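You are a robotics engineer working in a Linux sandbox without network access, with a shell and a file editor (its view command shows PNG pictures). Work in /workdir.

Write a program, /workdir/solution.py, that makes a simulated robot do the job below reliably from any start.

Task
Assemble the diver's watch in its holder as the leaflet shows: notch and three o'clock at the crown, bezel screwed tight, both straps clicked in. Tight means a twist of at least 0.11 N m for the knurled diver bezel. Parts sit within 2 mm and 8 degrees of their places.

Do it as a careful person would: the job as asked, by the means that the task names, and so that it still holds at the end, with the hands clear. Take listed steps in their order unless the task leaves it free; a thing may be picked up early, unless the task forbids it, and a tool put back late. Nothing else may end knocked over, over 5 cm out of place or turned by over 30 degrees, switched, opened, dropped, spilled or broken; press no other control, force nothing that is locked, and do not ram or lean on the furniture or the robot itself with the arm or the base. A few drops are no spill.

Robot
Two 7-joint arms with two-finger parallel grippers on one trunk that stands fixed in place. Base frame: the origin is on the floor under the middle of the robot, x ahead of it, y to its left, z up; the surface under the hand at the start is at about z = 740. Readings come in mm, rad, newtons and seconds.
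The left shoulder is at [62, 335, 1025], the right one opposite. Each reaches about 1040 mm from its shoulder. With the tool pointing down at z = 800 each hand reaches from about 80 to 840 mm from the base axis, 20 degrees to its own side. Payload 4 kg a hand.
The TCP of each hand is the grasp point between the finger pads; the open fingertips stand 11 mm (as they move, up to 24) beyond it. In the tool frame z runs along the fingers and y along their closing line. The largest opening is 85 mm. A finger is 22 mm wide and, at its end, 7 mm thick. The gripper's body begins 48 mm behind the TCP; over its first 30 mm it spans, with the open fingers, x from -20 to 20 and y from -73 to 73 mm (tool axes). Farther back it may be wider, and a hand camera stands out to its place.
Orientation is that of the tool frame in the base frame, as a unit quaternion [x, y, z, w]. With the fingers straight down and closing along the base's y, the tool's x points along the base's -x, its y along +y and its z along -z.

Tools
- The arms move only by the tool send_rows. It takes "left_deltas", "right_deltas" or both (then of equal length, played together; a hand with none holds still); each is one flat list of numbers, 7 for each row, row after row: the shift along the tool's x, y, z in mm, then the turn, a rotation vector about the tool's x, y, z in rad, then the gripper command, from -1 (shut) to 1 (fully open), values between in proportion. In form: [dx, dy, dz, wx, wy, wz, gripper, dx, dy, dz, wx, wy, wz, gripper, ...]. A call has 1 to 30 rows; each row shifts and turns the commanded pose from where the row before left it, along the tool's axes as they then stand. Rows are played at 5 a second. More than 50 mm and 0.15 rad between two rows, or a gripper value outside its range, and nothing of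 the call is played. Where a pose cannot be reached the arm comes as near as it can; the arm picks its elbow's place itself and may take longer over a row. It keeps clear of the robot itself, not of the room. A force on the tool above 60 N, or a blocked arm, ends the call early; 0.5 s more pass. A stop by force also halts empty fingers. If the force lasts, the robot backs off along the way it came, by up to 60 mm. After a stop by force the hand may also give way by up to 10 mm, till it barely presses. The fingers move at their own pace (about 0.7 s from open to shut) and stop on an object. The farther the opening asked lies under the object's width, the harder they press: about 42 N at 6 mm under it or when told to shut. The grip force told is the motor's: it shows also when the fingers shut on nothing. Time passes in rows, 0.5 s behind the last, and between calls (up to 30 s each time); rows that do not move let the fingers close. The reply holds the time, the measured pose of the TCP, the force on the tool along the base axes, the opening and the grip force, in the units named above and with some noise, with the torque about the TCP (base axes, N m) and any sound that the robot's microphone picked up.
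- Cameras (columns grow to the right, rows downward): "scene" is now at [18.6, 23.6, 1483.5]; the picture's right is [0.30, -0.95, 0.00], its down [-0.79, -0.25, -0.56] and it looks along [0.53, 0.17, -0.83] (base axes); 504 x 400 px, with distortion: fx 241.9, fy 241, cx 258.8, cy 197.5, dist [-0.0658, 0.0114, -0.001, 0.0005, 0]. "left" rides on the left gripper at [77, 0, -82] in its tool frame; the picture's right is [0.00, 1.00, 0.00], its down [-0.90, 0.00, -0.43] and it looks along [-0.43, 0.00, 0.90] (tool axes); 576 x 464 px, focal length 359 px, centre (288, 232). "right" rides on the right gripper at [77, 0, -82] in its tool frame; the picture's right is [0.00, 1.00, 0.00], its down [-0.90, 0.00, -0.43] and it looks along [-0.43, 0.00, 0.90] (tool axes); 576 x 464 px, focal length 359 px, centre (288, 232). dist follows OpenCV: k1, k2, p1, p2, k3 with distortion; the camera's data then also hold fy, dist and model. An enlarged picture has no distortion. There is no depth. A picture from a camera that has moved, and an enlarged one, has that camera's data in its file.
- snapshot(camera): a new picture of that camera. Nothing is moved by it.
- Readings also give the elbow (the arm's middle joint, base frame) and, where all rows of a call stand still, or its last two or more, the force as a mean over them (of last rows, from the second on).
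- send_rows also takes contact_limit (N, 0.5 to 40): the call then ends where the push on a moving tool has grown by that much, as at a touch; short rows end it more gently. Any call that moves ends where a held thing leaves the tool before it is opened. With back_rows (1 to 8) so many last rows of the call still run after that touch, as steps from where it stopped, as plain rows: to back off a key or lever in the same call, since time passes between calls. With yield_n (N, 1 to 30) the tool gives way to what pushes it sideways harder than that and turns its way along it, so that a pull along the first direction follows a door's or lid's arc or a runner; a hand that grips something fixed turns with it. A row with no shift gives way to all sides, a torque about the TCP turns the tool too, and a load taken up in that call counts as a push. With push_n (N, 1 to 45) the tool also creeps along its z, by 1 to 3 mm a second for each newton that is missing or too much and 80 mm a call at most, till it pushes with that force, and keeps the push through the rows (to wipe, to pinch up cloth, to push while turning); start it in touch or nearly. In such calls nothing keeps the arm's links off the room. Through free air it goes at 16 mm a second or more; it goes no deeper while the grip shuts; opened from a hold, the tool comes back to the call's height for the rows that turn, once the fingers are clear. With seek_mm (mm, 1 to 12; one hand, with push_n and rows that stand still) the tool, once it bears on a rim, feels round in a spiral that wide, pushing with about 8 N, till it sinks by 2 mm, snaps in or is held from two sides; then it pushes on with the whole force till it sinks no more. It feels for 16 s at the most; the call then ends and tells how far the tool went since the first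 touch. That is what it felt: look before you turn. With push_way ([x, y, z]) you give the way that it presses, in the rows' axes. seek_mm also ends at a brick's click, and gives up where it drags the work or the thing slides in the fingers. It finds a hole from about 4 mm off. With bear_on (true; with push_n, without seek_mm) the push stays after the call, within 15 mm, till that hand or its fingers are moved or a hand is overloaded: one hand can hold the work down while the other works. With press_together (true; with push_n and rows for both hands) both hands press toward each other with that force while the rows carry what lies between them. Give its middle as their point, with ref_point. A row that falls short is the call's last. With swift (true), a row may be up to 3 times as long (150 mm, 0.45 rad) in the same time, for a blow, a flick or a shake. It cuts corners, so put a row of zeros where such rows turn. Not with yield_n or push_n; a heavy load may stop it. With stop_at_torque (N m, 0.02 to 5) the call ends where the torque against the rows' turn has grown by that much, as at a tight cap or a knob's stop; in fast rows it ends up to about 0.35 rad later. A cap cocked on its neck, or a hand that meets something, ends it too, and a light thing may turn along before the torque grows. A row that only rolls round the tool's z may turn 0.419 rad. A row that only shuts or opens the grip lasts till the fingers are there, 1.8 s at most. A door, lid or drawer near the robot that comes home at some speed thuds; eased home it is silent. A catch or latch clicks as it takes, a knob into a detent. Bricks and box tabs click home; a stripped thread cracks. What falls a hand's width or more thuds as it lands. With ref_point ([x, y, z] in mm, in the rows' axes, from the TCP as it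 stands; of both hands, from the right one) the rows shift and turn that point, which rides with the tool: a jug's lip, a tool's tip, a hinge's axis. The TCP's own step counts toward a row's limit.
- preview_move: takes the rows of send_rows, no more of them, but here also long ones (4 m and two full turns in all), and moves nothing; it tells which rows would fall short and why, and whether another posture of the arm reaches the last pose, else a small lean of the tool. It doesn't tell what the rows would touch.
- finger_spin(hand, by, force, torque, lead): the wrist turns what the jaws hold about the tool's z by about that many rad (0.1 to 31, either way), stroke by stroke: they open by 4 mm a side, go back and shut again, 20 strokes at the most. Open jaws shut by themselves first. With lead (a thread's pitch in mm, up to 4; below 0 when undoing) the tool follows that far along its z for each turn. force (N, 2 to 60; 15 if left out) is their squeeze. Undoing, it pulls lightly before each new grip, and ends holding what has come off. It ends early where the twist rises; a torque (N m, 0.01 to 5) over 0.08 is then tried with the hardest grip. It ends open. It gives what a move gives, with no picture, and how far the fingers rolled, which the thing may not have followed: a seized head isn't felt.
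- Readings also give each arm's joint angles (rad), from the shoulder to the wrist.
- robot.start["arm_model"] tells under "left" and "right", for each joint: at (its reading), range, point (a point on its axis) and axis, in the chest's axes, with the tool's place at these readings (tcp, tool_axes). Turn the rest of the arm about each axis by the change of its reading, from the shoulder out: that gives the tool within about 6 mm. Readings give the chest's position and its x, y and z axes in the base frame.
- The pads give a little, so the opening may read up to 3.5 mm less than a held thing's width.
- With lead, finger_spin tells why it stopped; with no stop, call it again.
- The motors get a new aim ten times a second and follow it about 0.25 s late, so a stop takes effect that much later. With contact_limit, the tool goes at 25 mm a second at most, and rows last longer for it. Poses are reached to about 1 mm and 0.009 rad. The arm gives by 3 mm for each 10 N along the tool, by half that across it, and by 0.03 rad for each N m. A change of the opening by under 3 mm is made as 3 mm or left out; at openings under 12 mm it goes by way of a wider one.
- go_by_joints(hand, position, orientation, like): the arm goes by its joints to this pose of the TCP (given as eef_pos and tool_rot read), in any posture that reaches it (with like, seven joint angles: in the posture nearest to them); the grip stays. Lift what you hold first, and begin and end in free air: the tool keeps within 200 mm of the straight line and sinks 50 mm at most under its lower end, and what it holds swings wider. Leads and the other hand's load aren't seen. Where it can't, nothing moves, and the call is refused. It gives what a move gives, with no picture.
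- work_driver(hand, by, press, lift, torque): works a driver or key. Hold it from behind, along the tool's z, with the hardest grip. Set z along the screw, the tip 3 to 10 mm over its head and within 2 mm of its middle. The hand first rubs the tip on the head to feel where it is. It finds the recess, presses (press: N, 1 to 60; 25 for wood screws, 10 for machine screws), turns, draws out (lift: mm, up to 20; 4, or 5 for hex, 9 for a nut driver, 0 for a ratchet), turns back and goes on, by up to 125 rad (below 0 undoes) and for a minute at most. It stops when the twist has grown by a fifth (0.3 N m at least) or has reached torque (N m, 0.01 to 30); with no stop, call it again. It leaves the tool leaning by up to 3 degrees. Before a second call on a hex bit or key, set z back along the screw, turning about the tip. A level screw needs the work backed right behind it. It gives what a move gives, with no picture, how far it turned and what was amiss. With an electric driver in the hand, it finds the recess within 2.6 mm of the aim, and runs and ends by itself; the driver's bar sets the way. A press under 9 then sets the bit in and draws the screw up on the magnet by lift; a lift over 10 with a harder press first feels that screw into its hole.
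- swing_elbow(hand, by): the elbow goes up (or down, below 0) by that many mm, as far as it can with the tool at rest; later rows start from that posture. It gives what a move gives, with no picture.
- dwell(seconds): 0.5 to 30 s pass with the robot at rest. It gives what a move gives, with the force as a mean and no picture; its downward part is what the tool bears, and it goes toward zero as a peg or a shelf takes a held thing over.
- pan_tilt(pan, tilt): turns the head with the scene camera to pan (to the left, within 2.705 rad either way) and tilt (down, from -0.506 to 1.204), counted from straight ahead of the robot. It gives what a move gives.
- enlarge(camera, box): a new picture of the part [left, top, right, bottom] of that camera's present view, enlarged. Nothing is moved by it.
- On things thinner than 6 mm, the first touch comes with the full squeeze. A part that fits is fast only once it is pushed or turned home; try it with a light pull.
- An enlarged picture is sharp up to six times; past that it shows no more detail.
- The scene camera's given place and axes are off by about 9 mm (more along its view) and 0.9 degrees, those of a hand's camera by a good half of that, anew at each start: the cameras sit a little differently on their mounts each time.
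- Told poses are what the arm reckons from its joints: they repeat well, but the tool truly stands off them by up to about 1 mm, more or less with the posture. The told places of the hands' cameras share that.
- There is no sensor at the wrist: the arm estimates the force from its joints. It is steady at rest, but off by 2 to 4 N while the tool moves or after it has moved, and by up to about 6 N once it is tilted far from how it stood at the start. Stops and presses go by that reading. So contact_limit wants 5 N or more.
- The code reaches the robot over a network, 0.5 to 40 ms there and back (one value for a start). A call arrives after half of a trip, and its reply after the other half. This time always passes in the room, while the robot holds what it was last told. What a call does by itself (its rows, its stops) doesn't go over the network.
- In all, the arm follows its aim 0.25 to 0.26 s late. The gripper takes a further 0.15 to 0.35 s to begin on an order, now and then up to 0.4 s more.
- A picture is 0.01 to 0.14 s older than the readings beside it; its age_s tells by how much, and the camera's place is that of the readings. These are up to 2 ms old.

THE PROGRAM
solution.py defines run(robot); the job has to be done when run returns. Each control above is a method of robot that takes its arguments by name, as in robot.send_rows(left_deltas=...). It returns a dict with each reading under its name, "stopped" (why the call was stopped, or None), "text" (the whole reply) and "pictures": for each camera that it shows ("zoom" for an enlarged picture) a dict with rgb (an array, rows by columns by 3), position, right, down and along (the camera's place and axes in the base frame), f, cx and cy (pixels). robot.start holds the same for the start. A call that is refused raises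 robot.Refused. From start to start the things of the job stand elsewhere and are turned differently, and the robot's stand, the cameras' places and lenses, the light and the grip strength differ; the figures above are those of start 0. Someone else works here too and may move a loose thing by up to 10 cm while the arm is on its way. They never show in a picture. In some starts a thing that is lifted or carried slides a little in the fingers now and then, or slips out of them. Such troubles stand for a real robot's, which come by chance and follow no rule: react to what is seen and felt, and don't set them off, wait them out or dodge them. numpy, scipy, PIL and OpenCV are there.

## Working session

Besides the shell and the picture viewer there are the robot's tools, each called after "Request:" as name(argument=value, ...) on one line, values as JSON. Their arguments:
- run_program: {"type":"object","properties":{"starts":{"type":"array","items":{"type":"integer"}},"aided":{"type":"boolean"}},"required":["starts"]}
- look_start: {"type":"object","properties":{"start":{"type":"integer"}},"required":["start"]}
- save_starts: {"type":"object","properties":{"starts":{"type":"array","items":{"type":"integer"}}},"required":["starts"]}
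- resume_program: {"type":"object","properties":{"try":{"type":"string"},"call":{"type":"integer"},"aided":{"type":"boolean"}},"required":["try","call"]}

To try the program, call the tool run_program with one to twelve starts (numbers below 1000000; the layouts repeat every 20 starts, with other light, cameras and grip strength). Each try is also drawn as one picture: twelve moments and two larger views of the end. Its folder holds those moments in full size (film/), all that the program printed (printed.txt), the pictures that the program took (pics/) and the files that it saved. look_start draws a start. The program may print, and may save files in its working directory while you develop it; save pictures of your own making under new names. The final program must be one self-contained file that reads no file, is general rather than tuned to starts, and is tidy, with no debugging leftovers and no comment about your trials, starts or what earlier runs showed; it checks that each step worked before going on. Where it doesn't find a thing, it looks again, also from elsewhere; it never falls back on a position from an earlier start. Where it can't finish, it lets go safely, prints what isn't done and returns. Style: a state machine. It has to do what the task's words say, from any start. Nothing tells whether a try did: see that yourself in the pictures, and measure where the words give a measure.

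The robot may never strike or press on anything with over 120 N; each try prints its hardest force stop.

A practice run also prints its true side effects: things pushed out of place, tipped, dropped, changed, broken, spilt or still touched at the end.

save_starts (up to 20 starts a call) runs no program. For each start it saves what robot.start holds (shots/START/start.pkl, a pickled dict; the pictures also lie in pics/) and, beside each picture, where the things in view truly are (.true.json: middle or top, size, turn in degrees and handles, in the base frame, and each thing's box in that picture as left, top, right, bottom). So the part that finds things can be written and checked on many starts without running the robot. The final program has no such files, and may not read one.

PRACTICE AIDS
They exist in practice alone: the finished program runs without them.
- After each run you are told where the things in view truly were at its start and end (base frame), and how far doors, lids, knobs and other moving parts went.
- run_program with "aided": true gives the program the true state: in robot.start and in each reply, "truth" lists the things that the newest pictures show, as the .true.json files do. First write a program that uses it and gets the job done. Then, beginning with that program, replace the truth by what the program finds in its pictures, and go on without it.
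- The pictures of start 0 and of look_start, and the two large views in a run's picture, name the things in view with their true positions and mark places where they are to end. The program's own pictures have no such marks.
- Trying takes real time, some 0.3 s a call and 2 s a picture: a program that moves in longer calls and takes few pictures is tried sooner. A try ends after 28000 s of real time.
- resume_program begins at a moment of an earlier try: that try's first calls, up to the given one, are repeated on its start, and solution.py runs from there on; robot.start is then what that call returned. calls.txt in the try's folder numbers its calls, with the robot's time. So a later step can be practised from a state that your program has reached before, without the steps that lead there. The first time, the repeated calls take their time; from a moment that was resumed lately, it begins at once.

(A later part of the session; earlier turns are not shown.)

```bash
cd /workdir; cat src/e_job.py
```

```text
# ---------------------------------------------------------------- the job

class State(Enum):
    """For each part: FIND, PICK, one way of putting it, CHECK, then perhaps one way of fastening it."""
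    FIND_HOLDER = auto()
    CALIBRATE = auto()
    SURVEY = auto()
    FIND = auto()
    STIR = auto()
    PICK = auto()
    SHOVE = auto()
    DRAG = auto()
    SET_ASIDE = auto()
    TURN_OVER = auto()
    SET_DOWN = auto()
    SLIDE_IN = auto()
    LAY_ON = auto()
    CHECK = auto()
    FEEL = auto()
    CENTRE = auto()
    TIGHTEN = auto()
    SQUARE = auto()
    CLICK = auto()
    NEXT = auto()
    REVIEW = auto()
    NUDGE = auto()
    RECOVER = auto()
    GIVE_UP = auto()
    LEAVE = auto()
    END = auto()


@dataclass(eq=False)
class Waist:
    """A way for the fingers to close on a part, in its own frame."""
    at: tuple                    # the point between them, at the height up to which they touch it
    side: float                  # where the camera stands, square to their closing line
    width: float
    cost: float = 0.0
    ahead: float = 0.0           # how far from that point, towards the camera, their middle stands
    pitch: float = 0.0           # pitched, their corners pinch what is too flat for their ends
    spread: float = 0.0          # how far apart the points lie at which one of them touches
    proper: bool = True          # so held, the part can be taken to its seat or turned over
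    upturned: bool = False       # the fingers come from the part's underside


@dataclass(eq=False)
class Step:
    thing: Thing
    seat: tuple                  # where it belongs, in the frame of the case
    waists: list                 # the usual one first
    depth: float                 # how far below a waist the fingertips should go
    put: State
    fasten: State = State.NEXT
    proud: float = 0.0           # how far above its seat it rests until it is fastened
    inside: bool = False         # it lies inside the case, where the fingers cannot follow it
    squeeze: float = 2.8         # by how much the fingers are told to close beyond its width

    @property
    def width(self):
        return self.waists[0].width


@dataclass
class Grip:
    tool: Pose
    width: float
    part: Pose                   # how the part stands once the fingers have closed
    laid: Pose                   # how it is laid down if the grip does not do for taking it to its seat, else None
    waist: Waist = None          # without one, the fingers shut on its faces
    grounded: bool = False       # the fingertips go down until they touch
    room: float = 9.0            # by how much wider the fingers are open on their way down


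def diameters(width, z, first=0, sides=range(-45, 135, 15), cost=0):
    return [Waist((0, 0, z), first + side, width, cost + abs(side) / 8 + 3 * abs(ahead), ahead)
            for side in sorted(sides, key=abs) for ahead in (0, 7, -7)]


def pinches(width, z):
    return [Waist((0, 0, z), side, width, 40, pitch=45) for side in range(0, 180, 15)]


def walls(inner, outer, z):
    """With one finger inside a ring."""
    chord = math.sqrt(inner ** 2 - 11 ** 2)
    return [Waist(turn(z=side) @ [0, sign * (outer + chord) / 2, z], side, outer - chord, 20, spread=22, proper=False)
            for side in range(0, 360, 12) for sign in (-1, 1)]


def crossways(width, taper, ys):
    return [Waist((0, y, 3.4), 90, width - taper * abs(y - ys[0]), abs(y - ys[0]) / 10) for y in ys]


def ends(*places):
    """With the fingers partly beyond a strap's end, at each (y, width), the best first."""
    return [Waist((0, y, 3.4), 90, width, 16 + 2 * rank, proper=False) for rank, (y, width) in enumerate(places)]


def from_below(waists, z=0.0):
    return [replace(waist, at=(-waist.at[0], waist.at[1], z), side=-waist.side, upturned=True) for waist in waists]


def either_way(waists):
    return waists + from_below(waists)


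STEPS = [
    Step(CASE, (0, 0, 0), diameters(46.3, 6.7, 90, [0]) + diameters(42.2, 11.3, cost=8) + walls(19.45, 21.1, 11.3)
         + from_below(diameters(46.3, 0, 90, range(-30, 31, 15)), 1.7), 3.7, State.SET_DOWN),
    Step(RING, (0, 0, 2), either_way(diameters(37.7, 5.25) + walls(15.1, 19, 5.25)), 3.4, State.SET_DOWN, inside=True),
    Step(MOVEMENT, (0, 0, 2.2), diameters(38, 5.5) + from_below(diameters(29, 0)), 3.4, State.SET_DOWN, inside=True),
    Step(CROWN, (19.4, 0, 0.2), [Waist((7.15, 0, 4.9), side, 8.3, side / 9, sign * ahead, proper=ahead == 9)
                                 for side, sign in ((0, 1), (180, -1)) for ahead in (9, 0, -7)]
         + [Waist((0.25, 0, 4.9), side, 21.3, 10, ahead, proper=False) for side in (-90, 90) for ahead in (0, 7, -7)],
         3.3, State.SLIDE_IN, State.NUDGE),
    Step(DIAL_RING, (0, 0, 7.8), diameters(37.7, 2) + pinches(37.7, 2) + walls(17.1, 18.95, 2),
         3.8, State.SET_DOWN, inside=True),
    Step(CRYSTAL, (0, 0, 9.9), diameters(38.3, 2.65) + pinches(38.3, 2.65), 3.5, State.SET_DOWN, inside=True),
    Step(BEZEL, (0, 0, 6.9), either_way(diameters(46.5, 5.7) + walls(17.85, 23.3, 6.5)),
         4.2, State.LAY_ON, State.TIGHTEN, proud=1.5),
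    Step(SHORT_STRAP, (0, 68.5, 2.1), either_way(crossways(23.4, 0.04, [-25.5, -14, -2, 12]))
         + ends((-38, 23.9), (24, 20.6), (-48, 24), (40, 22), (47, 22)),
         5.4, State.LAY_ON, State.CLICK, proud=1.2, squeeze=6.5),
    Step(LONG_STRAP, (0, -81.25, 2.1), either_way(crossways(23.4, 0.036, [38.25, 24, 10, -4, -18, -32]))
         + ends((51, 23.9), (60, 24), (-44, 20.4), (-52, 20)),
         5.4, State.LAY_ON, State.CLICK, proud=1.2, squeeze=5)]
CROWN_STEP = STEPS[3]
SURVEY_ORDER = [BEZEL, DIAL_RING, RING, CASE, LONG_STRAP, SHORT_STRAP, MOVEMENT, CROWN, CRYSTAL]

OUTLOOKS = [(450, 180, 1200), (380, 250, 1160), (400, 30, 1160), (560, 60, 1160), (560, 280, 1160)]
BENCH = np.array([(-220, -340), (165, 270)])          # round the holder, clear of leaflet, wall and other work
STAND, BOARD_TOP, MAT = -5, -15, -24  # heights count from the holder's top
LEVELS = (STAND, BOARD_TOP, MAT, 2, 11)               # what a part may lie on; the last two are a rail and the case
CLEAR = 21.0                          # what is this far above the holder's top passes over everything
BITE, LEAST_BITE = 2.7, 1.5           # how far the fingers should reach below a brim, and have to
RIM = 11.9                            # fingertips this far above it just clear the open case
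BEZEL_WIDTH, BEZEL_GRIP = 46.5, 8.6
CROWN_END, CASE_PLAY = 30.3, 1.1
SHOVE = 28.0                          # how far a board may be pushed aside
MAX_TROUBLES = 12
MEETING = np.array([480.0, -50.0, TABLE_Z + 160])     # where the hands meet


class Assembly:
    def __init__(self, robot):
        self.robot, self.arm, self.helper = robot, Arm(robot, "left"), Arm(robot, "right")
        self.steps = list(STEPS)
        self.outlook = None           # from where the first wide views were taken
        self.overview = None          # those views
        self.homes = {}               # where they show each part
        self.calibrated = False
        self.holder = None            # poses in the base frame
        self.case = None
        self.part = None
        self.places = {}              # where each part may be, the likeliest first
        self.boards = []              # (board, pose)
        self.shoved = []              # the boards that have been pushed aside
        self.grip = None
        self.grips_tried = []         # the tool's poses in grips that have failed
        self.held = None              # the part's pose in the tool frame while it is held
        self.lost_at = None           # about where the part was when it slipped out
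        self.stray = None             # where the wide views show something that was not there at first
        self.placed = False           # the part has been let go at its seat
        self.troubles = 0             # what has gone wrong with this part so far
        self.tries = Counter()        # how often each state has been entered for this part

    def run(self, state=State.FIND_HOLDER):
        while state is not State.END:
            self.tries[state] += 1
            try:
                state = getattr(self, state.name.lower())()
            except (Trouble, self.robot.Refused) as trouble:
                print(f"{state.name}, {self.step.thing.name if self.steps else 'watch'}: {trouble}")
                self.troubles += 1
                if state in (State.GIVE_UP, State.LEAVE):
                    state = State.LEAVE if state is State.GIVE_UP else State.END
                else:
                    state = State.GIVE_UP if self.troubles > MAX_TROUBLES else State.RECOVER

    @property
    def step(self):
        return self.steps[0]

    @property
    def seat(self):
        return (self.case or self.holder) * Pose(self.step.seat)

    @property
    def rest(self):
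        """Where the part lies once it is let go, before it is fastened."""
        return self.seat.shifted(UP * self.step.proud)

    @property
    def outwards(self):
        """The way from the case to a strap's seat. It is zero for the other parts, and at the end."""
        return self.case.R[:, 1] * np.sign(self.step.seat[1] if self.steps else 0)

    @property
    def watch(self):
        """The parts that are in place, with their poses."""
        return [(step.thing, self.case * Pose(step.seat)) for step in STEPS if step not in self.steps]

    @property
    def onwards(self):
        """What to do with the part that is in the hand."""
        return State.SET_ASIDE if self.grip.laid else State.TURN_OVER if self.grip.part.upturned else self.step.put

    @property
    def bench(self):
        return self.holder.p[:2] + BENCH

    def relief(self):
        """The heights of all that is known, bar the part itself and the stand that it lies on."""
        bodies = [(thing.solids, pose) for thing, pose in [(HOLDER, self.holder), *self.watch]]
        bodies += [([box(-x, x, -y, y, 0, step.thing.height + 3)], pose) for step in self.steps[1:]
                   for (x, y), pose in zip([step.thing.covers], self.places[step.thing])]
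        for board, pose in self.boards:
            stands = [(solids, pose * Pose((*at, 0))) for at, solids in board.values()]
            bodies += [(BOARD, pose)] + [stand for stand in stands if math.dist(stand[1].p, self.part.p) > 5]
        return Relief(self.holder.p + UP * MAT, bodies)

    # ------------------------------------------------------------ moving and looking

    def lowest(self, tool):
        """The height of the lowest point of the fingers and of what they hold, with the tool at a pose."""
        points = finger_ends(self.arm.width)
        if self.held is not None:
            points = np.r_[points, outline(self.step.thing.solids, self.held, UP, 3)[0]]
        return tool(points)[:, 2].min()

    def travel_over(self, goal):
        """Up, then across to above a pose of the tool, clear of everything."""
        arm, clear = self.arm, self.holder.p[2] + CLEAR
        arm.rise(clear - 1 - self.lowest(arm.aim))
        margin = 0
        if self.held is None:
            arm.opening, margin = 85.0, tip_length(0) - tip_length(arm.width)
        arm.cross_to(goal.shifted(UP * max(0, clear + margin - self.lowest(goal))))

    def travel(self, tips, side):
        self.travel_over(self.arm.over(tips, side, 0))

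    def reach_down(self, tips, side):
        """Bring the shut fingers to a point from above."""
        self.travel(tips, side)
        self.arm.open_to(0)
        self.arm.move(self.arm.over(tips, side, 0), step=5, contact_limit=12)

    def touch(self, above, side, lowest):
        """The height of what the shut fingers meet between a point and the lowest height."""
        self.reach_down(above, side)
        self.arm.feel(-UP, self.arm.tips[2] - lowest + 2, 5)
        if self.arm.tips[2] < lowest:
            raise Trouble("the fingers met nothing")
        return self.arm.tips[2]

    def views_of(self, point, side, size):
        """Two views of a point. The hand steps aside towards the holder, and stays aside if it holds a part."""
        azimuth = self.arm.azimuth(point)
        side = azimuth + np.clip(wrap(side - azimuth), -WRIST_TURN + 10, WRIST_TURN - 10)
        axes = turn(z=side)
        across = math.copysign(40, (self.holder.p - point) @ axes[:, 1])
        views = []
        for aside in ((-45, across, 0), (0, 0, 0) if self.held is None else (-45, -across, 0)):
            self.travel(np.minimum(point + axes @ aside, [np.inf, self.bench[1, 1], np.inf]), side)
            views.append(self.arm.look(point, size))
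        return views

    def look_again(self, outlook):
        """Take wide views and seek the part in them, wherever nothing else is known to be."""
        thing, taken = self.step.thing, [(HOLDER, self.holder), *self.watch]
        taken += [(step.thing, pose) for step in self.steps[1:] for pose in self.places[step.thing][:1]]
        if thing.clear:                       # it looks much like an empty stand
            taken += [(other, pose * Pose((*at, 0))) for board, pose in self.boards
                      for other, (at, _) in board.items() if other is not thing]
        views, middle, changed = self.arm.look_down_from(outlook), [*outlook[:2], self.holder.p[2]], None
        if outlook == self.outlook:
            gone = [(step.thing, pose) for step in STEPS if step not in self.steps[1:] for pose in self.homes[step.thing]]
            changed, self.stray = changes(self.overview, views, middle, gone + self.watch)
        self.places.update(survey(views, [thing], middle, taken, self.bench, changed))
        if self.lost_at:
            self.places[thing].insert(1, self.lost_at)
            self.lost_at = None

    def inspect(self, guess):
        """The part's pose if it lies near a guess, or None. It is sought on a stand first, then lying anyhow."""
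        thing, levels = self.step.thing, self.holder.p[2] + np.array(LEVELS)
        side = self.step.waists[0].side
        if thing.round or thing.key:
            square = [pose.yaw for board, pose in self.boards if thing in board] or [self.holder.yaw]
            guess = guess.facing(self.arm.azimuth(guess.p) - side if self.arm.lean(guess.p) else square[0])
        span = 30 if self.troubles else 20
        views = self.views_of(guess([0, 0, thing.top]), guess.yaw + side, 2 * (thing.reach + span) - 10)
        pose, met = locate(views, thing, guess, span, levels[:1], [(0, 0)], self.watch)
        if self.troubles or met < 1.3 * thing.sure or pose.tilt > 4 or abs(pose.p[2] - levels[0]) > 2.5:
            pose, met = max((pose, met), locate(views, thing, guess, span, levels, [(0, 0)] + thing.leans, self.watch),
                            key=lambda result: result[1])
        if self.troubles and thing in UNDERSIDES:
            back, back_met = locate(views, UNDERSIDES[thing], guess, span, levels, [(0, 0)] + thing.leans, self.watch)
            if back_met > max(1.2 * met, thing.sure):
< truncated lines 302-633 >
...elf.grip.laid * self.held.inverse(), self.grip.laid)
        self.held = None
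        if self.tries[State.SET_ASIDE] > 3:
            raise Trouble("it does not come to lie flat")
        return State.FIND

    def second_grip(self):
        """Where the other hand can take the held part from the far side: a tool pose in the part's frame, and the width."""
        step, options = self.step, []
        for waist, half_turn in itertools.product(step.waists, (0, 180)):
            if waist.upturned != self.grip.waist.upturned and not (waist.ahead or waist.pitch or waist.spread):
                axes = turn(z=waist.side + half_turn) @ (np.eye(3) if waist.upturned else DOWN)
                tool = Pose(waist.at, axes) * Pose((0, 0, step.depth - tip_length(waist.width)))
                theirs, ours = (self.held * tool)(finger_ends(waist.width, 12)), finger_ends(self.arm.width, 12)
                gap = cdist(theirs, ours).min()
                score = min(gap, 15) + (self.arm.aim * self.held * tool).R[0, 0] - waist.cost / 10
                options.append((score, tool, waist.width))
        return max(options, key=lambda option: option[0])[1:]

    def hand_over(self):
        """Hold the part out to the other hand, which takes it from the far side. Returns its pose in that hand."""
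        arm, helper = self.arm, self.helper
        arm.cross_to(Pose(MEETING, turn(z=-90) @ turn(y=-90) @ DOWN @ turn(z=-45)))
        self.need_hold()
        taking, width = self.second_grip()
        goal, helper.opening = arm.tool * self.held * taking, width + 12
        helper.cross_to(goal * Pose((0, 0, -90)))
        helper.move(goal * Pose((0, 0, -10)), step=10)
        helper.feel(goal.R[:, 2], 11, 3)
        helper.open_to(width - self.step.squeeze - 2)
        if not helper.holds:
            helper.open_to(width + 12)
            raise Trouble("the other hand did not get hold of it")
        arm.open_to(arm.width + 12)
        self.held = None
        return taking.inverse()

    def turn_over(self):
        """Pass the part to the other hand, which then has it right way up, and have that lay it down."""
        arm, helper = self.arm, self.helper
        self.travel_over(arm.waiting_by(MEETING))
        try:
            helper.cross_to(helper.waiting_by(MEETING))
            held = self.hand_over()
        finally:
            arm.stand_up(MEETING)
            helper.stand_up(MEETING)
        try:
            self.lay_down(helper, helper.aim, helper.aim * held)
        finally:
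            helper.open_to(helper.width + 9)
            helper.park()
        self.tries[State.CLICK] = 0
        if self.tries[State.TURN_OVER] > 3:
            raise Trouble("it does not come to lie right way up")
        return State.FIND

    def set_down(self):
        """Lower the part as far as the fingers can go with it, and let it drop the rest."""
        arm, step = self.arm, self.step
        goal = self.carry_to(self.seat.shifted(UP * 0.3))
        if step.inside:
            tips = goal([(*at, tip_length(arm.width)) for at in corners(11, arm.width / 2)])
            goal = goal.shifted(UP * max(0, self.holder.p[2] + RIM - tips[:, 2].min()))
        arm.move(goal.shifted(UP * 8), step=6, rest=0)
        arm.land(goal)
        return self.let_go()

    def slide_in(self):
        """Line the crown's stem up with the hole, and push it in until the knob meets the case."""
        arm, outwards, run_up = self.arm, self.case.R[:, 0], 17.5
        goal = self.carry_to(self.seat.shifted(outwards * run_up))
        arm.move(goal.shifted(3 * outwards), step=5, contact_limit=12)
        arm.land(goal, back=outwards)
        arm.feel(-outwards, run_up + 4, 3.5)
        if self.seat.local((arm.tool * self.held).p)[0] > 1.5:
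            arm.move(goal.shifted(3 * outwards), step=4)
            raise Trouble("the stem does not go into its hole")
        arm.shift(outwards * ((arm.tool.p - arm.aim.p) @ outwards - 0.5), step=4)
        return self.let_go()

    def lay_on(self):
        """Lower the part until it bears on the case. A strap comes in at a slant, past the bezel's edge."""
        arm = self.arm
        back = unit(UP + 0.3 * self.outwards)
        above, width = self.rest.shifted(5 * back), arm.width
        goal = self.carry_to(above)
        arm.move(goal.shifted(5 * back), step=6, rest=0)
        arm.land(goal, back=back, askew=0.35)
        if arm.width > width + 2:             # squashed rubber has sprung back
            self.measure_hold()
            arm.land(above * self.held.inverse(), back=back, askew=0.35)
        arm.feel(-back, 9, 3)
        at = self.grip.waist.at
        if self.rest.local(arm.tool(self.held(at)))[2] - at[2] > 1.2:
            raise Trouble("it catches on the case")
        arm.relax()
        return self.let_go()

    def check(self):
        """Look whether the part has come to rest at its seat."""
        step = self.step
        views = self.views_of((self.seat.p + self.holder.p) / 2 + UP * 6, self.holder.yaw, 70 + math.hypot(*step.seat[:2]))
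        self.places[step.thing].insert(0, self.seat)
        try:
            self.measure_case(views)
        finally:
            self.placed = False
        if step.thing is CASE and not hole_is_ahead(views[-1], self.case):
            raise Trouble("the crown's hole is on the wrong side")
        if step.thing is CASE or step.thing.clear:
            return State.FEEL if step.thing.clear else State.NEXT
        self.part, met = find_near(views, step.thing, self.rest, (1, 0, 0) if step.thing is CROWN else UP, self.watch)
        off = self.rest.inverse() * self.part
        if met < step.thing.sure or tint(views, step.thing, self.part) < LEAST_TINT:
            raise Trouble("it is not at its seat")
        if step.thing is CROWN:
            self.placed = math.hypot(*off.p[1:]) < 3
        else:
            self.placed = np.linalg.norm(off.p) < (1.8 if step.inside else 2.5) and off.tilt < 3.5 and abs(off.yaw) < 6
        if not self.placed:
            if not step.inside or self.tries[State.CENTRE] > 3:
                raise Trouble("it lies askew")
            self.placed = True
            return State.CENTRE
        if step.fasten is State.CLICK and not self.is_square and self.tries[State.SQUARE] < 5:
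            return State.SQUARE
        if step.fasten is State.CLICK and abs(off.yaw) > 0.6 + 0.12 * self.tries[State.CENTRE]:
            return State.CENTRE
        return step.fasten

    def feel(self):
        """The clear crystal cannot be told from the rings under it, so feel whether it is there, and how high."""
        top = self.seat([0, 0, self.step.thing.top])
        if self.touch(top + UP * 8.5, self.holder.yaw, top[2] - 1.5) < top[2] + 0.7:
            return State.NEXT
        if self.tries[State.CENTRE] > 5:
            raise Trouble("it lies askew")
        self.part, self.placed = self.seat.shifted(turn(z=90 * self.tries[State.CENTRE])[:, 0]), True
        return State.CENTRE

    def centre(self):
        """Close the fingers round the part's seat: that lines up a strap, and makes a part drop in from the rim."""
        arm, step, off = self.arm, self.step, self.part.p - self.case.p
        if step.inside:
            side = closing_along(bearing_of(off))
            tips, width, room = self.case([0, 0, RIM]), step.width, 40
        else:
            tips, side, width, room = self.seat.p + 15 * self.outwards - UP, self.case.yaw + 90, 20.5, 11
        self.travel(tips, side)
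        arm.open_to(width + room)
        arm.move(arm.over(tips + UP * 5, side, width), step=5, contact_limit=12)
        arm.land(arm.over(tips, side, width))
        arm.open_to(width)
        arm.open_to(width + 8)
        return State.CHECK

    def tighten(self):
        """Screw the bezel down in strokes that keep clear of the crown, until it takes a firm twist."""
        arm, step, tips = self.arm, self.step, self.case([0, 0, BEZEL_GRIP])
        start, end = (arm.over(tips, self.holder.yaw + swing, step.width) for swing in (48, -48))
        self.travel(tips, start.yaw)
        snug, idle = False, []
        for _ in range(24):
            arm.open_to(step.width + 8)
            idle.append(arm.twist)
            arm.land(start, within=0.5)
            idle.append(arm.twist)
            if not snug:
                arm.open_to(step.width - step.squeeze - 0.7)
                snug = arm.move(end, turn_step=5.7, may_stop=True, stop_at_torque=0.2)
                continue
            arm.open_to(step.width - 10)
            twists = [0] * 8                  # a single reading is too noisy to go by
            for angle in range(3, 96, 3):
                arm.move(Pose(start.p, turn(z=-angle) @ start.R), rest=2)
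                twists.append(arm.twist - np.mean(idle))
                if np.mean(twists[-3:]) > 0.28 or np.mean(twists[-8:]) > 0.22:
                    arm.move(Pose(start.p, turn(z=4.5 - angle) @ start.R))
                    arm.open_to(step.width + 8)
                    return State.NEXT
            snug = False
        raise Trouble("the bezel does not get tight")

    @property
    def is_square(self):
        """The case stands straight, and against the pins opposite the next strap, so that a click cannot turn it."""
        return (abs(wrap(self.case.yaw - self.holder.yaw)) < 0.7
                and math.dist(self.case.p, self.holder.p - CASE_PLAY * self.outwards) < 0.7)

    def square(self):
        """Take the watch by its bezel and set it straight in the play that the holder gives it."""
        arm = self.arm
        self.measure_case()
        for _ in range(3):
            if self.is_square:
                break
            tips = self.holder([0, 0, BEZEL_GRIP]) - (CASE_PLAY + 1.5) * self.outwards
            arm.open_to(BEZEL_WIDTH + 8)
            arm.land(arm.over(self.case([0, 0, BEZEL_GRIP]), self.case.yaw, BEZEL_WIDTH))
            arm.open_to(BEZEL_WIDTH - 3)
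            arm.move(arm.over(tips, self.holder.yaw, BEZEL_WIDTH))
            arm.open_to(BEZEL_WIDTH + 8)
            self.measure_case()
        return State.NUDGE if not self.steps else State.CHECK if self.placed else State.FIND

    def click(self):
        """Press the strap's end down between the lugs, leaning on the bezel so that the case cannot tip."""
        arm, side, outwards, across = self.arm, self.case.yaw + 90, self.outwards, self.case.R[:, 0]
        above, slant = self.case.p + outwards * 36 + UP * 10, 0.35 + 0.1 * min(self.tries[State.CLICK], 3)
        self.reach_down(above + UP * 3, side)
        arm.land(arm.over(above, side, 0))
        arm.move(rest=2)
        first, idle, push = arm.tips, arm.force, np.zeros(3)
        for _ in range(18):
            if "snap" in arm.heard or push[2] > 46:
                break
            inwards = np.clip((max(5, slant * (push[2] + 4)) - push @ outwards) / 1.5, -2, 3)
            aside = np.clip((0.25 * push + 2.5 * (first - arm.tips)) @ across, -1, 1)     # a drag would turn the case
            arm.shift(-UP * SMALL_STEP - outwards * inwards + across * aside, rest=2)
            push = arm.force - idle
        arm.move(Pose(arm.tool.p + outwards, arm.aim.R), step=4)
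        if "snap" not in arm.heard:
            self.placed = False
            raise Trouble("it does not click in")
        return State.NEXT

    def next(self):
        self.steps.pop(0)
        self.placed, self.troubles, self.tries, self.grips_tried, self.stray = False, 0, Counter(), [], None
        return State.SQUARE if BEZEL in dict(self.watch) else State.FIND

    # ------------------------------------------------------------ the whole watch

    def nudge(self):
        """Push the crown home with the edge of the shut fingers, and draw back slowly so that it does not sag."""
        arm, outwards = self.arm, self.case.R[:, 0]
        home = self.case([CROWN_END + 11, 0, 2])
        self.reach_down(home + 14 * outwards, self.case.yaw)
        goal = arm.over(home, self.case.yaw, 0)
        arm.move(goal.shifted(3 * outwards), step=2.5)
        arm.feel(-outwards, 14, 5)
        out = self.holder.local(arm.tips)[0] - 11 - CROWN_END + CASE_PLAY
        arm.move(goal.shifted(3 * outwards), step=0.4, rest=2)
        if out < -3:
            self.steps, self.placed = self.steps or [CROWN_STEP], False
            raise Trouble("the crown is not in the case")
        if out > 1.5:
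            raise Trouble("the crown does not go home")
        self.measure_case()
        return State.NEXT if self.steps else State.REVIEW

    def review(self):
        """Nothing holds the crown in, so look whether it has stayed."""
        views = self.views_of(self.holder([10, 0, 6]), self.holder.yaw, 80)
        self.measure_case(views)
        others = dict(self.watch)
        seat = others.pop(CROWN)
        crown, met = find_near(views, CROWN, seat, (1, 0, 0), others.items())
        if met < CROWN.sure or tint(views, CROWN, crown) < LEAST_TINT or np.linalg.norm(crown.p - seat.p) > 1.5:
            raise Trouble("the crown is not at its seat")
        print("The watch is assembled.")
        return State.LEAVE

    # ------------------------------------------------------------ trouble and ending

    def recover(self):
        """Get the hand free, and choose where to take up the work again."""
        arm = self.arm
        behind = arm.set_out - arm.tool.p
        arm.relax()
        if not self.calibrated:
            return State.FIND_HOLDER
        if not self.steps:
            return State.NUDGE
        if self.held is not None and arm.holds:
            if self.tries[self.step.put] in (4, 8):                     # a fresh grip may do better
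                self.grip.laid = self.grip.laid or self.grip.part
            if self.case and self.onwards is self.step.put:
                self.measure_case()
            return self.onwards
        if self.held is not None:
            late = unit(behind) * min(35, np.linalg.norm(behind))       # a loss is noticed a moment later
            self.lost_at, self.held = (arm.tool * self.held).level().shifted(late), None
            self.lost_at.p[2] = self.holder.p[2] + STAND
            self.places[self.step.thing], self.placed = [], True        # it may have fallen into its seat
        arm.open_to(max(arm.opening, self.step.width + 8))
        arm.unwind()
        return State.CHECK if self.placed else State.FIND

    def give_up(self):
        """Put back what the hand holds."""
        arm = self.arm
        print("Not done:", ", ".join(step.thing.name for step in self.steps) or "the last look at the crown")
        arm.relax()
        if self.held is not None and arm.holds:
            arm.move(self.carry_to(self.part), step=4, may_stop=True, contact_limit=8)
        return State.LEAVE

    def leave(self):
        arm = self.arm
        arm.open_to(max(arm.opening, arm.width + 8))
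        arm.rise(TABLE_Z + 170 - arm.tips[2])
        return State.END


def run(robot):
    Assembly(robot).run()
```

```bash
cd /workdir; sed -n 298,480p src/e_job.py
```

```text
                            key=lambda result: result[1])
        if self.troubles and thing in UNDERSIDES:
            back, back_met = locate(views, UNDERSIDES[thing], guess, span, levels, [(0, 0)] + thing.leans, self.watch)
            if back_met > max(1.2 * met, thing.sure):
                return back.flipped(thing.height)
        if met < thing.sure:
            return None
        if thing is CASE:
            pose = pose.facing(wrap(pose.yaw + 50, 180) - 50)
            self.travel(pose([50, 0, 0]), pose.yaw)
            if not hole_is_ahead(self.arm.look(pose([0, 0, 5]), 55), pose):
                pose = pose.facing(pose.yaw + 180)
        level = levels[np.abs(levels - pose.p[2]).argmin()]
        if abs(level - pose.p[2]) < 2.5 and pose.tilt < 4:
            pose = fit_level(views, thing, pose.shifted(UP * (level - pose.p[2]) / 2), self.watch)[0]
            pose.p[2] = level
        return pose

    def measure_case(self, views=None):
        """Find where the case stands in the play that the holder gives it."""
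        views = views or self.views_of(self.holder([0, 0, 6]), self.holder.yaw, 75)
        others = dict(self.watch[1:])
        body = CLOSED_CASE if others.pop(BEZEL, None) else CASE
        if self.placed and self.case:
            others[self.step.thing] = self.rest
        pose, met = fit_level(views, body, self.case or self.holder, others.items())
        free, free_met = fit(views, body, pose, (1.5, 1.5, 2.5, 4, 4, 2), others.items())
        lifted = free_met > 1.25 * met and (free.p[2] - self.holder.p[2] > 2.2 or free.tilt > 3.5)
        missing = met < CASE.sure or not self.watch and tint(views, CASE, pose) < LEAST_TINT
        if missing or lifted or np.linalg.norm(pose.p - self.holder.p) > 2.5:
            raise Trouble("the case is not seated in the holder")
        self.case = pose

    def measure_hold(self):
        """Look how the part sits in the fingers now."""
        arm, thing = self.arm, self.step.thing
        self.need_hold()
        expected = arm.tool * self.held
        view = arm.look(expected([0, 0, thing.top / 2]), 2 * thing.reach + 22)
        fingertips = Pose(arm.tips, arm.tool.R)
        (pose, met), (slid, slid_met) = (fit([view], thing, expected, doubt, about=fingertips) for doubt in
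                                         ((0.3, 0.15, 0.1, 0.3, 1.5, 1), (3, 0.2, 2, 0.5, 8, 5)))
        if slid_met > 1.2 * met:
            pose, met = slid, slid_met
        if met > thing.sure:
            self.held = arm.tool.inverse() * pose

    def need_hold(self):
        if not self.arm.holds:
            raise Trouble("it has slipped out of the fingers")

    def carry_to(self, target):
        """Bring the part above a pose, and return the tool's pose that puts it there."""
        self.travel_over(target * self.held.inverse())
        self.measure_hold()
        return target * self.held.inverse()

    def let_go(self):
        self.need_hold()
        self.arm.open_to(self.grip.width + 8)
        self.held, self.placed = None, True
        return State.CHECK

    # ------------------------------------------------------------ getting ready

    def find_holder(self):
        self.helper.park()
        self.holder, self.arm.camera.mount = None, self.arm.told_mount
        self.outlook = OUTLOOKS[self.troubles % len(OUTLOOKS)]
        self.overview = self.arm.look_down_from(self.outlook)
        self.arm.camera.gain[:] = 105 / np.mean([view.raw for view in self.overview])
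        places = survey(self.overview, [HOLDER], [*self.outlook[:2], TABLE_Z - MAT], [])[HOLDER]
        if not places:
            raise Trouble("the holder is not in sight")
        self.holder = places[0]
        return State.CALIBRATE

    def calibrate(self):
        """Learn how the camera sits on the hand from views of the holder, and the height by touching it."""
        arm, first, sightings = self.arm, self.holder, []
        for side, aside in ((0, (0, 0, 70)), (0, (-60, 45, 45)), (90, (0, 0, 45)), (90, (-50, -45, 110)),
                            (-90, (0, 0, 110)), (-90, (-60, 45, 45)), (-90, (0, 0, 35))):
            self.travel(self.holder.p + turn(z=side) @ aside, side)
            view = arm.look(self.holder([0, 0, -10]), 125)
            attitudes = [turn(z=self.holder.yaw + swing) for swing in (-3, 0, 3)]
            guesses = []
            for z in (-8, 0, 8) if len(sightings) < 3 else (0,):
                found = zip(search(view, HOLDER, self.holder([0, 0, HOLDER.top + z]), 25, attitudes), attitudes)
                (top, _), attitude = max(found, key=lambda result: result[0][1])
                guesses.append(Pose(top - UP * HOLDER.top, attitude))
            seen, met = max((fit([view], HOLDER, guess, (2, 2, 5, 1, 1, 2)) for guess in guesses),
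                            key=lambda result: result[1])
            if met > HOLDER.sure:
                sightings.append((view, view.eye, seen))
                self.holder, miss = calibrate(arm.camera, arm.told_mount, first, sightings)
            if not sightings:
                raise Trouble("that is not the holder")
        if len(sightings) < 6 or miss > 0.5:
            raise Trouble("the views of the holder do not agree")
        self.holder = self.holder.level()
        higher = self.touch(self.holder.p + UP * 15, self.holder.yaw, self.holder.p[2] - 15) - self.holder.p[2]
        self.holder = self.holder.shifted(UP * higher)
        arm.camera.mount = arm.camera.mount.shifted(-UP * higher)
        balance(sightings[-1][0], self.holder)
        self.calibrated, self.troubles = True, 0
        return State.SURVEY

    def survey(self):
        """Note where the first wide views show the parts, and from that where their boards and stands are."""
        middle = [*self.outlook[:2], self.holder.p[2]]
        self.places = survey(self.overview, SURVEY_ORDER, middle, [(HOLDER, self.holder)], self.bench)
        poses = [board_under(self.places, board, self.holder.p[2] + STAND) for board in BOARDS]
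        self.boards = [(board, pose) for board, pose in zip(BOARDS, poses) if pose]
        for board, pose in self.boards:
            for thing, (at, _) in board.items():
                stand = pose * Pose((*at, 0))
                self.places[thing] = [stand] + [place for place in self.places[thing] if math.dist(place.p, stand.p) > 20]
        self.homes = {thing: places[:1] for thing, places in self.places.items()}
        return State.FIND

    # ------------------------------------------------------------ one part

    def find(self):
        step, self.placed = self.step, False
        for outlook in [None, *OUTLOOKS]:
            if outlook:
                self.look_again(outlook)
            while self.places[step.thing]:
                self.part = self.inspect(self.places[step.thing].pop(0))
                if self.part:
                    self.places[step.thing].insert(0, self.part.level())
                    if self.tries[State.RECOVER] > self.tries[State.CLICK] > 1:
                        self.part = self.part.flipped(step.thing.top)       # a strap looks much the same upside down
                    near = math.dist(self.part.p[:2], self.seat.p[:2]) < 5
                    self.placed = near and (self.tries[State.CENTRE] < 4 if step.inside else not self.tries[State.CHECK])
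                    return State.CHECK if self.placed else State.PICK
            if self.stray is not None and outlook and self.tries[State.STIR] < 3:
                return State.STIR
        print(f"The {step.thing.name} is nowhere to be seen.")
        return State.GIVE_UP

    def stir(self):
        """What looks like no part may be one that stands on end: sweep over that place to make it lie down."""
        spot, self.stray = self.stray, None
        self.part = Pose(spot)
        relief, first = self.relief(), -90 + 45 * self.tries[State.STIR]
        spot = on_level(np.array(self.outlook), spot, relief.under(spot) + 5)
        if (spot[:2] > self.bench[0]).all() and (spot[:2] < self.bench[1]).all():
            lane = faces([box(-15, 15, -30, 30, 0, 0)], 1)
            heights = {side: max(relief.under(Pose(spot, turn(z=side))(lane)).max() + 2, spot[2] + 7)
                       for side in range(first - 90, first + 90, 15)}
            side = min(heights, key=lambda side: heights[side] + abs(side - first) / 50)
            across = turn(z=side) @ [0, 20, 0]
            self.reach_down([*(spot - across)[:2], heights[side]], side)
            self.arm.shift(2 * across, step=5, contact_limit=6, may_stop=True)
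        return State.FIND

    def grips(self, part, relief):
        """The ways to take the part by a waist that leave room for the fingers, each with its cost."""
        arm, step, azimuth = self.arm, self.step, self.arm.azimuth(part.p)
        for waist, room in itertools.product(step.waists, (9, 4)):
            along, across, _ = (part.R @ turn(z=waist.side)).T
            swing = bearing_of(across) - 90 - azimuth
            swing = wrap(swing - 90, 180) + 90 if waist.pitch else wrap(swing)
            slope = abs(across[2]) + abs(along[2]) * waist.spread / waist.width
            if (waist.upturned != part.upturned or not (20 if waist.pitch else -WRIST_TURN) < swing < WRIST_TURN
                    or slope > np.interp(waist.width, (10, 23, 37), (1, 0.55, 0.2))):
                continue
            tips = part(waist.at) + turn(z=azimuth + swing) @ [waist.ahead, 0, -step.depth - slope * waist.width / 2]
            width = waist.width * math.hypot(*across[:2])
            tool = arm.over(tips, azimuth + swing, width, waist.pitch)
            higher, cramped = (relief.lift(tool(finger_ends(width, opening))) for opening in (room, 17))
            wrist = tips - WRIST_TO_TIPS * tool.R[:, 2]
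            if step.depth - higher < LEAST_BITE or waist.pitch and (arm.lean(wrist) or wrist[0] > self.bench[1, 0]):
                continue
            proper = waist.proper and slope < 0.08 and part.tilt < (20 if step.thing is CROWN else 6)
            laid = None if proper else part.level() if step.thing is CROWN and waist.proper else part
            awkward = abs(swing - 75) / 3 if waist.pitch else max(0, abs(swing) - 120) / 2 + 110 * (step.depth - higher < BITE)
            tight = 4 * higher + 3 * min(cramped - higher, 5) + 4 * (9 - room)
            cost = waist.cost + awkward + tight + 100 * slope + 60 * (not proper)
            yield cost, Grip(tool.shifted(UP * higher), width, part, laid, waist, higher > 0, room)

    def face_grips(self, part, relief):
```

```bash
cd /workdir; sed -n 481,640p src/e_job.py
```

```text
        """The same for a thin part that leans: the closing fingers stand it on its low edge and hold it by its faces."""
        step, normal = self.step, part.R[:, 2] * np.sign(part.R[2, 2])
        hinge = unit(np.cross(UP, normal))
        if not step.thing.round:
            hinge = part.R[:, 1] * np.sign(part.R[:, 1] @ hinge)
        fall = np.cross(hinge, normal) * step.width
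        run, lean = fall * [1, 1, 0], math.degrees(math.atan2(-fall[2], math.hypot(*fall[:2])))
        width, side = 1.5 * np.linalg.norm(run) + 2 * step.thing.height, closing_along(bearing_of(hinge) + 90)
        for at in sorted({waist.at for waist in step.waists if not waist.spread}) if step.thing.height < 5 else ():
            foot = part(at) + fall / 2
            tool = self.arm.over(foot - run / 4 + UP * max(6, -fall[2] - 13), side, 0)
            tool = tool.shifted(UP * relief.lift(tool(finger_ends(0, width + 9)) - UP))
            bite = (foot - fall - tool([0, 0, tip_length(width)]))[2]
            if bite > 2:
                stood, laid = (Pose(foot, turn(*hinge * (angle - lean))) * Pose(-foot) * part for angle in (90, 65))
                yield 140 - 2 * bite + abs(at[1]) / 5, Grip(tool, width, stood, laid)

    def best_grip(self):
        """The cheapest grip, counting against those that are like one that has failed. None if all are poor."""
        relief, options = self.relief(), [(200 - 30 * len(self.grips_tried) + 50 * self.tries[State.DRAG], None)]
        for cost, grip in itertools.chain(self.grips(self.part, relief), self.face_grips(self.part, relief)):
            alike = sum(math.dist(grip.tool.p, other.p) < 8 and abs(wrap(grip.tool.yaw - other.yaw, 180)) < 25
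                        for other in self.grips_tried)
            options.append((cost + 100 * alike, grip))
        return min(options, key=lambda option: option[0])[1]

    def pick(self):
        arm, step, grip = self.arm, self.step, self.best_grip()
        if not grip:
            return State.SHOVE
        self.grip, waist, part = grip, grip.waist, grip.part
        self.grips_tried.append(grip.tool)
        self.travel_over(grip.tool)
        arm.open_to(grip.width + grip.room)
        arm.move(grip.tool.shifted(UP * 5), step=5, contact_limit=8)
        arm.land(grip.tool.shifted(UP * 0.6 * grip.grounded))
        if grip.grounded:
            arm.shift(-UP * SMALL_STEP)
        arm.open_to(grip.width - step.squeeze if waist else 0)
        if waist and (not arm.holds or arm.width > grip.width + 2.5):
            raise Trouble("the fingers did not get hold of it")
        self.grips_tried, arm.heard = [], ""
        if step.thing.round and not step.thing.key and not grip.laid:
            part = part.facing(grip.tool.yaw + (self.seat.yaw - arm.azimuth(self.seat.p) - 75 if waist.pitch else 0))
        self.held = arm.tool.inverse() * part
        if self.onwards is step.put:
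            square = turn(x=-math.degrees(math.asin(self.held.R[1, 2]))) @ self.held.R
            self.held = Pose(self.held(waist.at) * [1, 0, 1] - square @ waist.at, square)
        return self.onwards

    def shove(self):
        """If the part has fallen beside a board, push that a little way off, with the shut fingers at its edge."""
        arm, thing, relief = self.arm, self.step.thing, self.relief()
        points = outline(thing.solids, self.part, UP, 3)[0]
        board, pose = min(self.boards, key=lambda each: math.dist(each[1].p, self.part.p), default=(None, self.part))
        x, y, z = pose.local(points).T
        beside = (np.abs(x) < BOARD_HALF[0] + 18) & (np.abs(y) < BOARD_HALF[1] + 10)
        if not board or board in self.shoved or z.min() > -11 or not beside.any():
            return State.DRAG
        sign, side = np.sign(x.mean()), closing_along(pose.yaw)
        for lever in sorted(range(-128, 129, 8), key=lambda lever: abs(lever) + 100 * (lever * y.mean() < 0)):
            tips = pose([sign * (BOARD_HALF[0] + 12), lever, -14])
            if math.dist(tips, self.part.p) > thing.reach + 16 and not relief.lift(arm.over(tips, side, 0)(finger_ends(0, 4))):
                self.shoved.append(board)
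                self.reach_down(tips, side)
                arm.shift(pose.R[:, 0] * -sign * (SHOVE + 5), step=4, may_stop=True, contact_limit=15)
                share = (pose.local(arm.tips)[0] - sign * (BOARD_HALF[0] + 7)) / (lever ** 2 + BOARD_HALF[1] ** 2)
                shoved = pose * Pose((share * BOARD_HALF[1] ** 2, 0, 0), turn(z=-math.degrees(share * lever)))
                self.boards[self.boards.index((board, pose))] = board, shoved
                for other in set(board) - {thing}:
                    self.places[other] = [shoved * pose.inverse() * place for place in self.places[other]]
                self.grips_tried = []
                return State.FIND
        return State.DRAG

    def pushes(self, flat, relief):
        """The free ways to push the part, from behind or by its hole: cost, the tips' start and way, the part's goal."""
        thing, shares = self.step.thing, np.linspace(0, 1, 12)[:, None, None]
        body = flat(np.r_[faces(thing.solids, 2), [(0, y * thing.covers[1], 0) for y in (-1, 1)]])
        edges = outline(thing.solids, self.part, UP, 2)[0]
        hollow, slender = all(getattr(solid, "inner", 0) for solid in thing.solids), thing.reach > 3 * min(thing.covers)
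        for bearing in flat.yaw + np.arange(0, 360, 90 if slender else 15):
            along, across, _ = turn(z=bearing).T
            behind = flat.p - along * (((flat.p - body) @ along).max() + (11 if thing.height < 4.5 else 17))
            starts = [flat.p] * hollow + [behind + aside * across for aside in (0, 5, -5, 9, -9, 15, -15)]
            for way in along * np.arange(20, 120, 12)[:, None]:
                steps = relief.under(body + shares * way) - flat.p[2]
                if np.diff((steps > 2).sum(1)).max() > 1:
                    break
                goal = flat.shifted(way - 7 * along)
                goal.p[2] = relief.under(goal.p)
                for rank, (x, y, _) in enumerate(starts):
                    tips = self.arm.over([x, y, relief.ground], closing_along(bearing), 0)(finger_ends(0, 2))
                    start = np.array([x, y, relief.ground + relief.lift(tips + shares * way)])
                    away = np.linalg.norm((edges - start)[:, :2], axis=1)
                    if start[2] + LEAST_BITE < edges[away < away.min() + 4, 2].max():
                        yield 3 * rank + np.linalg.norm(way) + 50 * np.abs(steps).mean(), start, way, goal
                        break

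    def drag(self):
        """Push a part that is hemmed in to where the fingers have room, or at least to somewhere else."""
        arm, thing, relief = self.arm, self.step.thing, self.relief()
        heights = outline(thing.solids, self.part, UP, 3)[0][:, 2]
        flat = Pose([*self.part.p[:2], max(heights.min(), relief.ground)], self.part.level().R)
        pushes = sorted(self.pushes(flat, relief), key=lambda push: push[0])
        if not pushes or self.tries[State.DRAG] > 7:
            self.places[thing].pop(0)
            raise Trouble("there is no room for the fingers")
        good = (push for push in pushes if any(cost < 110 for cost, _ in self.grips(push[-1], relief)))
        _, start, way, goal = next(good, pushes[(self.tries[State.DRAG] - 1) % len(pushes)])
        side = closing_along(bearing_of(way))
        self.reach_down([*start[:2], heights.max() + 5], side)
        arm.feel(-UP, arm.tips[2] - start[2] + 2, 5)
        if arm.tips[2] > start[2] + LEAST_BITE:
            raise Trouble("the fingers do not get down beside it")
        arm.land(arm.over([*start[:2], max(arm.tips[2], start[2] - 0.5) + 0.8], side, 0), within=1)
        arm.shift(way, step=4, may_stop=True, contact_limit=20)
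        self.places[thing], self.grips_tried = [goal, self.part.level()], []
        return State.FIND

    def free_spot(self, hand, tool, part):
        """The shift that takes a part, held by a tool, to the nearest place where it lies flat and can be taken again."""
        step, relief, waist = self.step, self.relief(), self.step.waists[0]
        (half_x, half_y), span = np.add(step.thing.covers, 3), step.width / 2 + 18
        flat = Pose([*part.p[:2], outline(step.thing.solids, part, UP, 3)[0][:, 2].min()], part.level().R)
        body = flat(faces([box(-half_x, half_x, -half_y, half_y, 0, 0)], 2)) - flat.p
        regrip = flat * Pose((*waist.at[:2], 0), turn(z=waist.side))
        hands = np.r_[tool(finger_ends(hand.width, 15)), regrip(faces([box(-14, 14, -span, span, 0, 0)], 2))] - flat.p
        x, y = grid(self.holder.p[0] - 110, self.holder.p[0] + 130, self.holder.p[1] - 260, self.holder.p[1] + 220, 5)
        under, beside = (relief.under(np.c_[x, y][:, None] + points[:, :2]) for points in (body, hands))
        spots = np.c_[x, y, under.max(1)]
        uneven = np.ptp(under, 1) + (beside - np.maximum(hands[:, 2], 0) - spots[:, 2:]).max(1, initial=0)
        leans = np.abs([(self.arm.lean(spot), hand.lean(spot)) for spot in spots]).max(1)
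        off_board = np.interp(spots[:, 2] - self.holder.p[2], (MAT, BOARD_TOP, STAND), (1, 0, 100))
        costs = np.linalg.norm(spots - part.p, axis=1) + 300 * (leans + uneven + off_board)
        return spots[costs.argmin()] - flat.p

    def lay_down(self, hand, tool, part):
        """Take a part, held as by that tool, to a free place, lower it until it bears, and let go."""
        shift = self.free_spot(hand, tool, part)
        goal = tool.shifted(shift + UP * 7)
        hand.rise(self.holder.p[2] + CLEAR + 5 - hand.tips[2])
        hand.cross_to(goal.shifted(UP * 45))
        hand.move(goal, step=5, contact_limit=8)
        hand.feel(-UP, 25, 2.5)
        hand.relax()
        hand.open_to(hand.width + 9)
        self.places[self.step.thing].insert(0, part.level().shifted(shift))

    def set_aside(self):
        """Lay a part that leant or was hemmed in on a free place, to take it properly from there."""
        self.arm.rise(self.holder.p[2] + CLEAR - self.lowest(self.arm.aim))
        self.lay_down(self.arm, self.grip.laid * self.held.inverse(), self.grip.laid)
        self.held = None
        if self.tries[State.SET_ASIDE] > 3:
            raise Trouble("it does not come to lie flat")
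        return State.FIND

    def second_grip(self):
        """Where the other hand can take the held part from the far side: a tool pose in the part's frame, and the width."""
```

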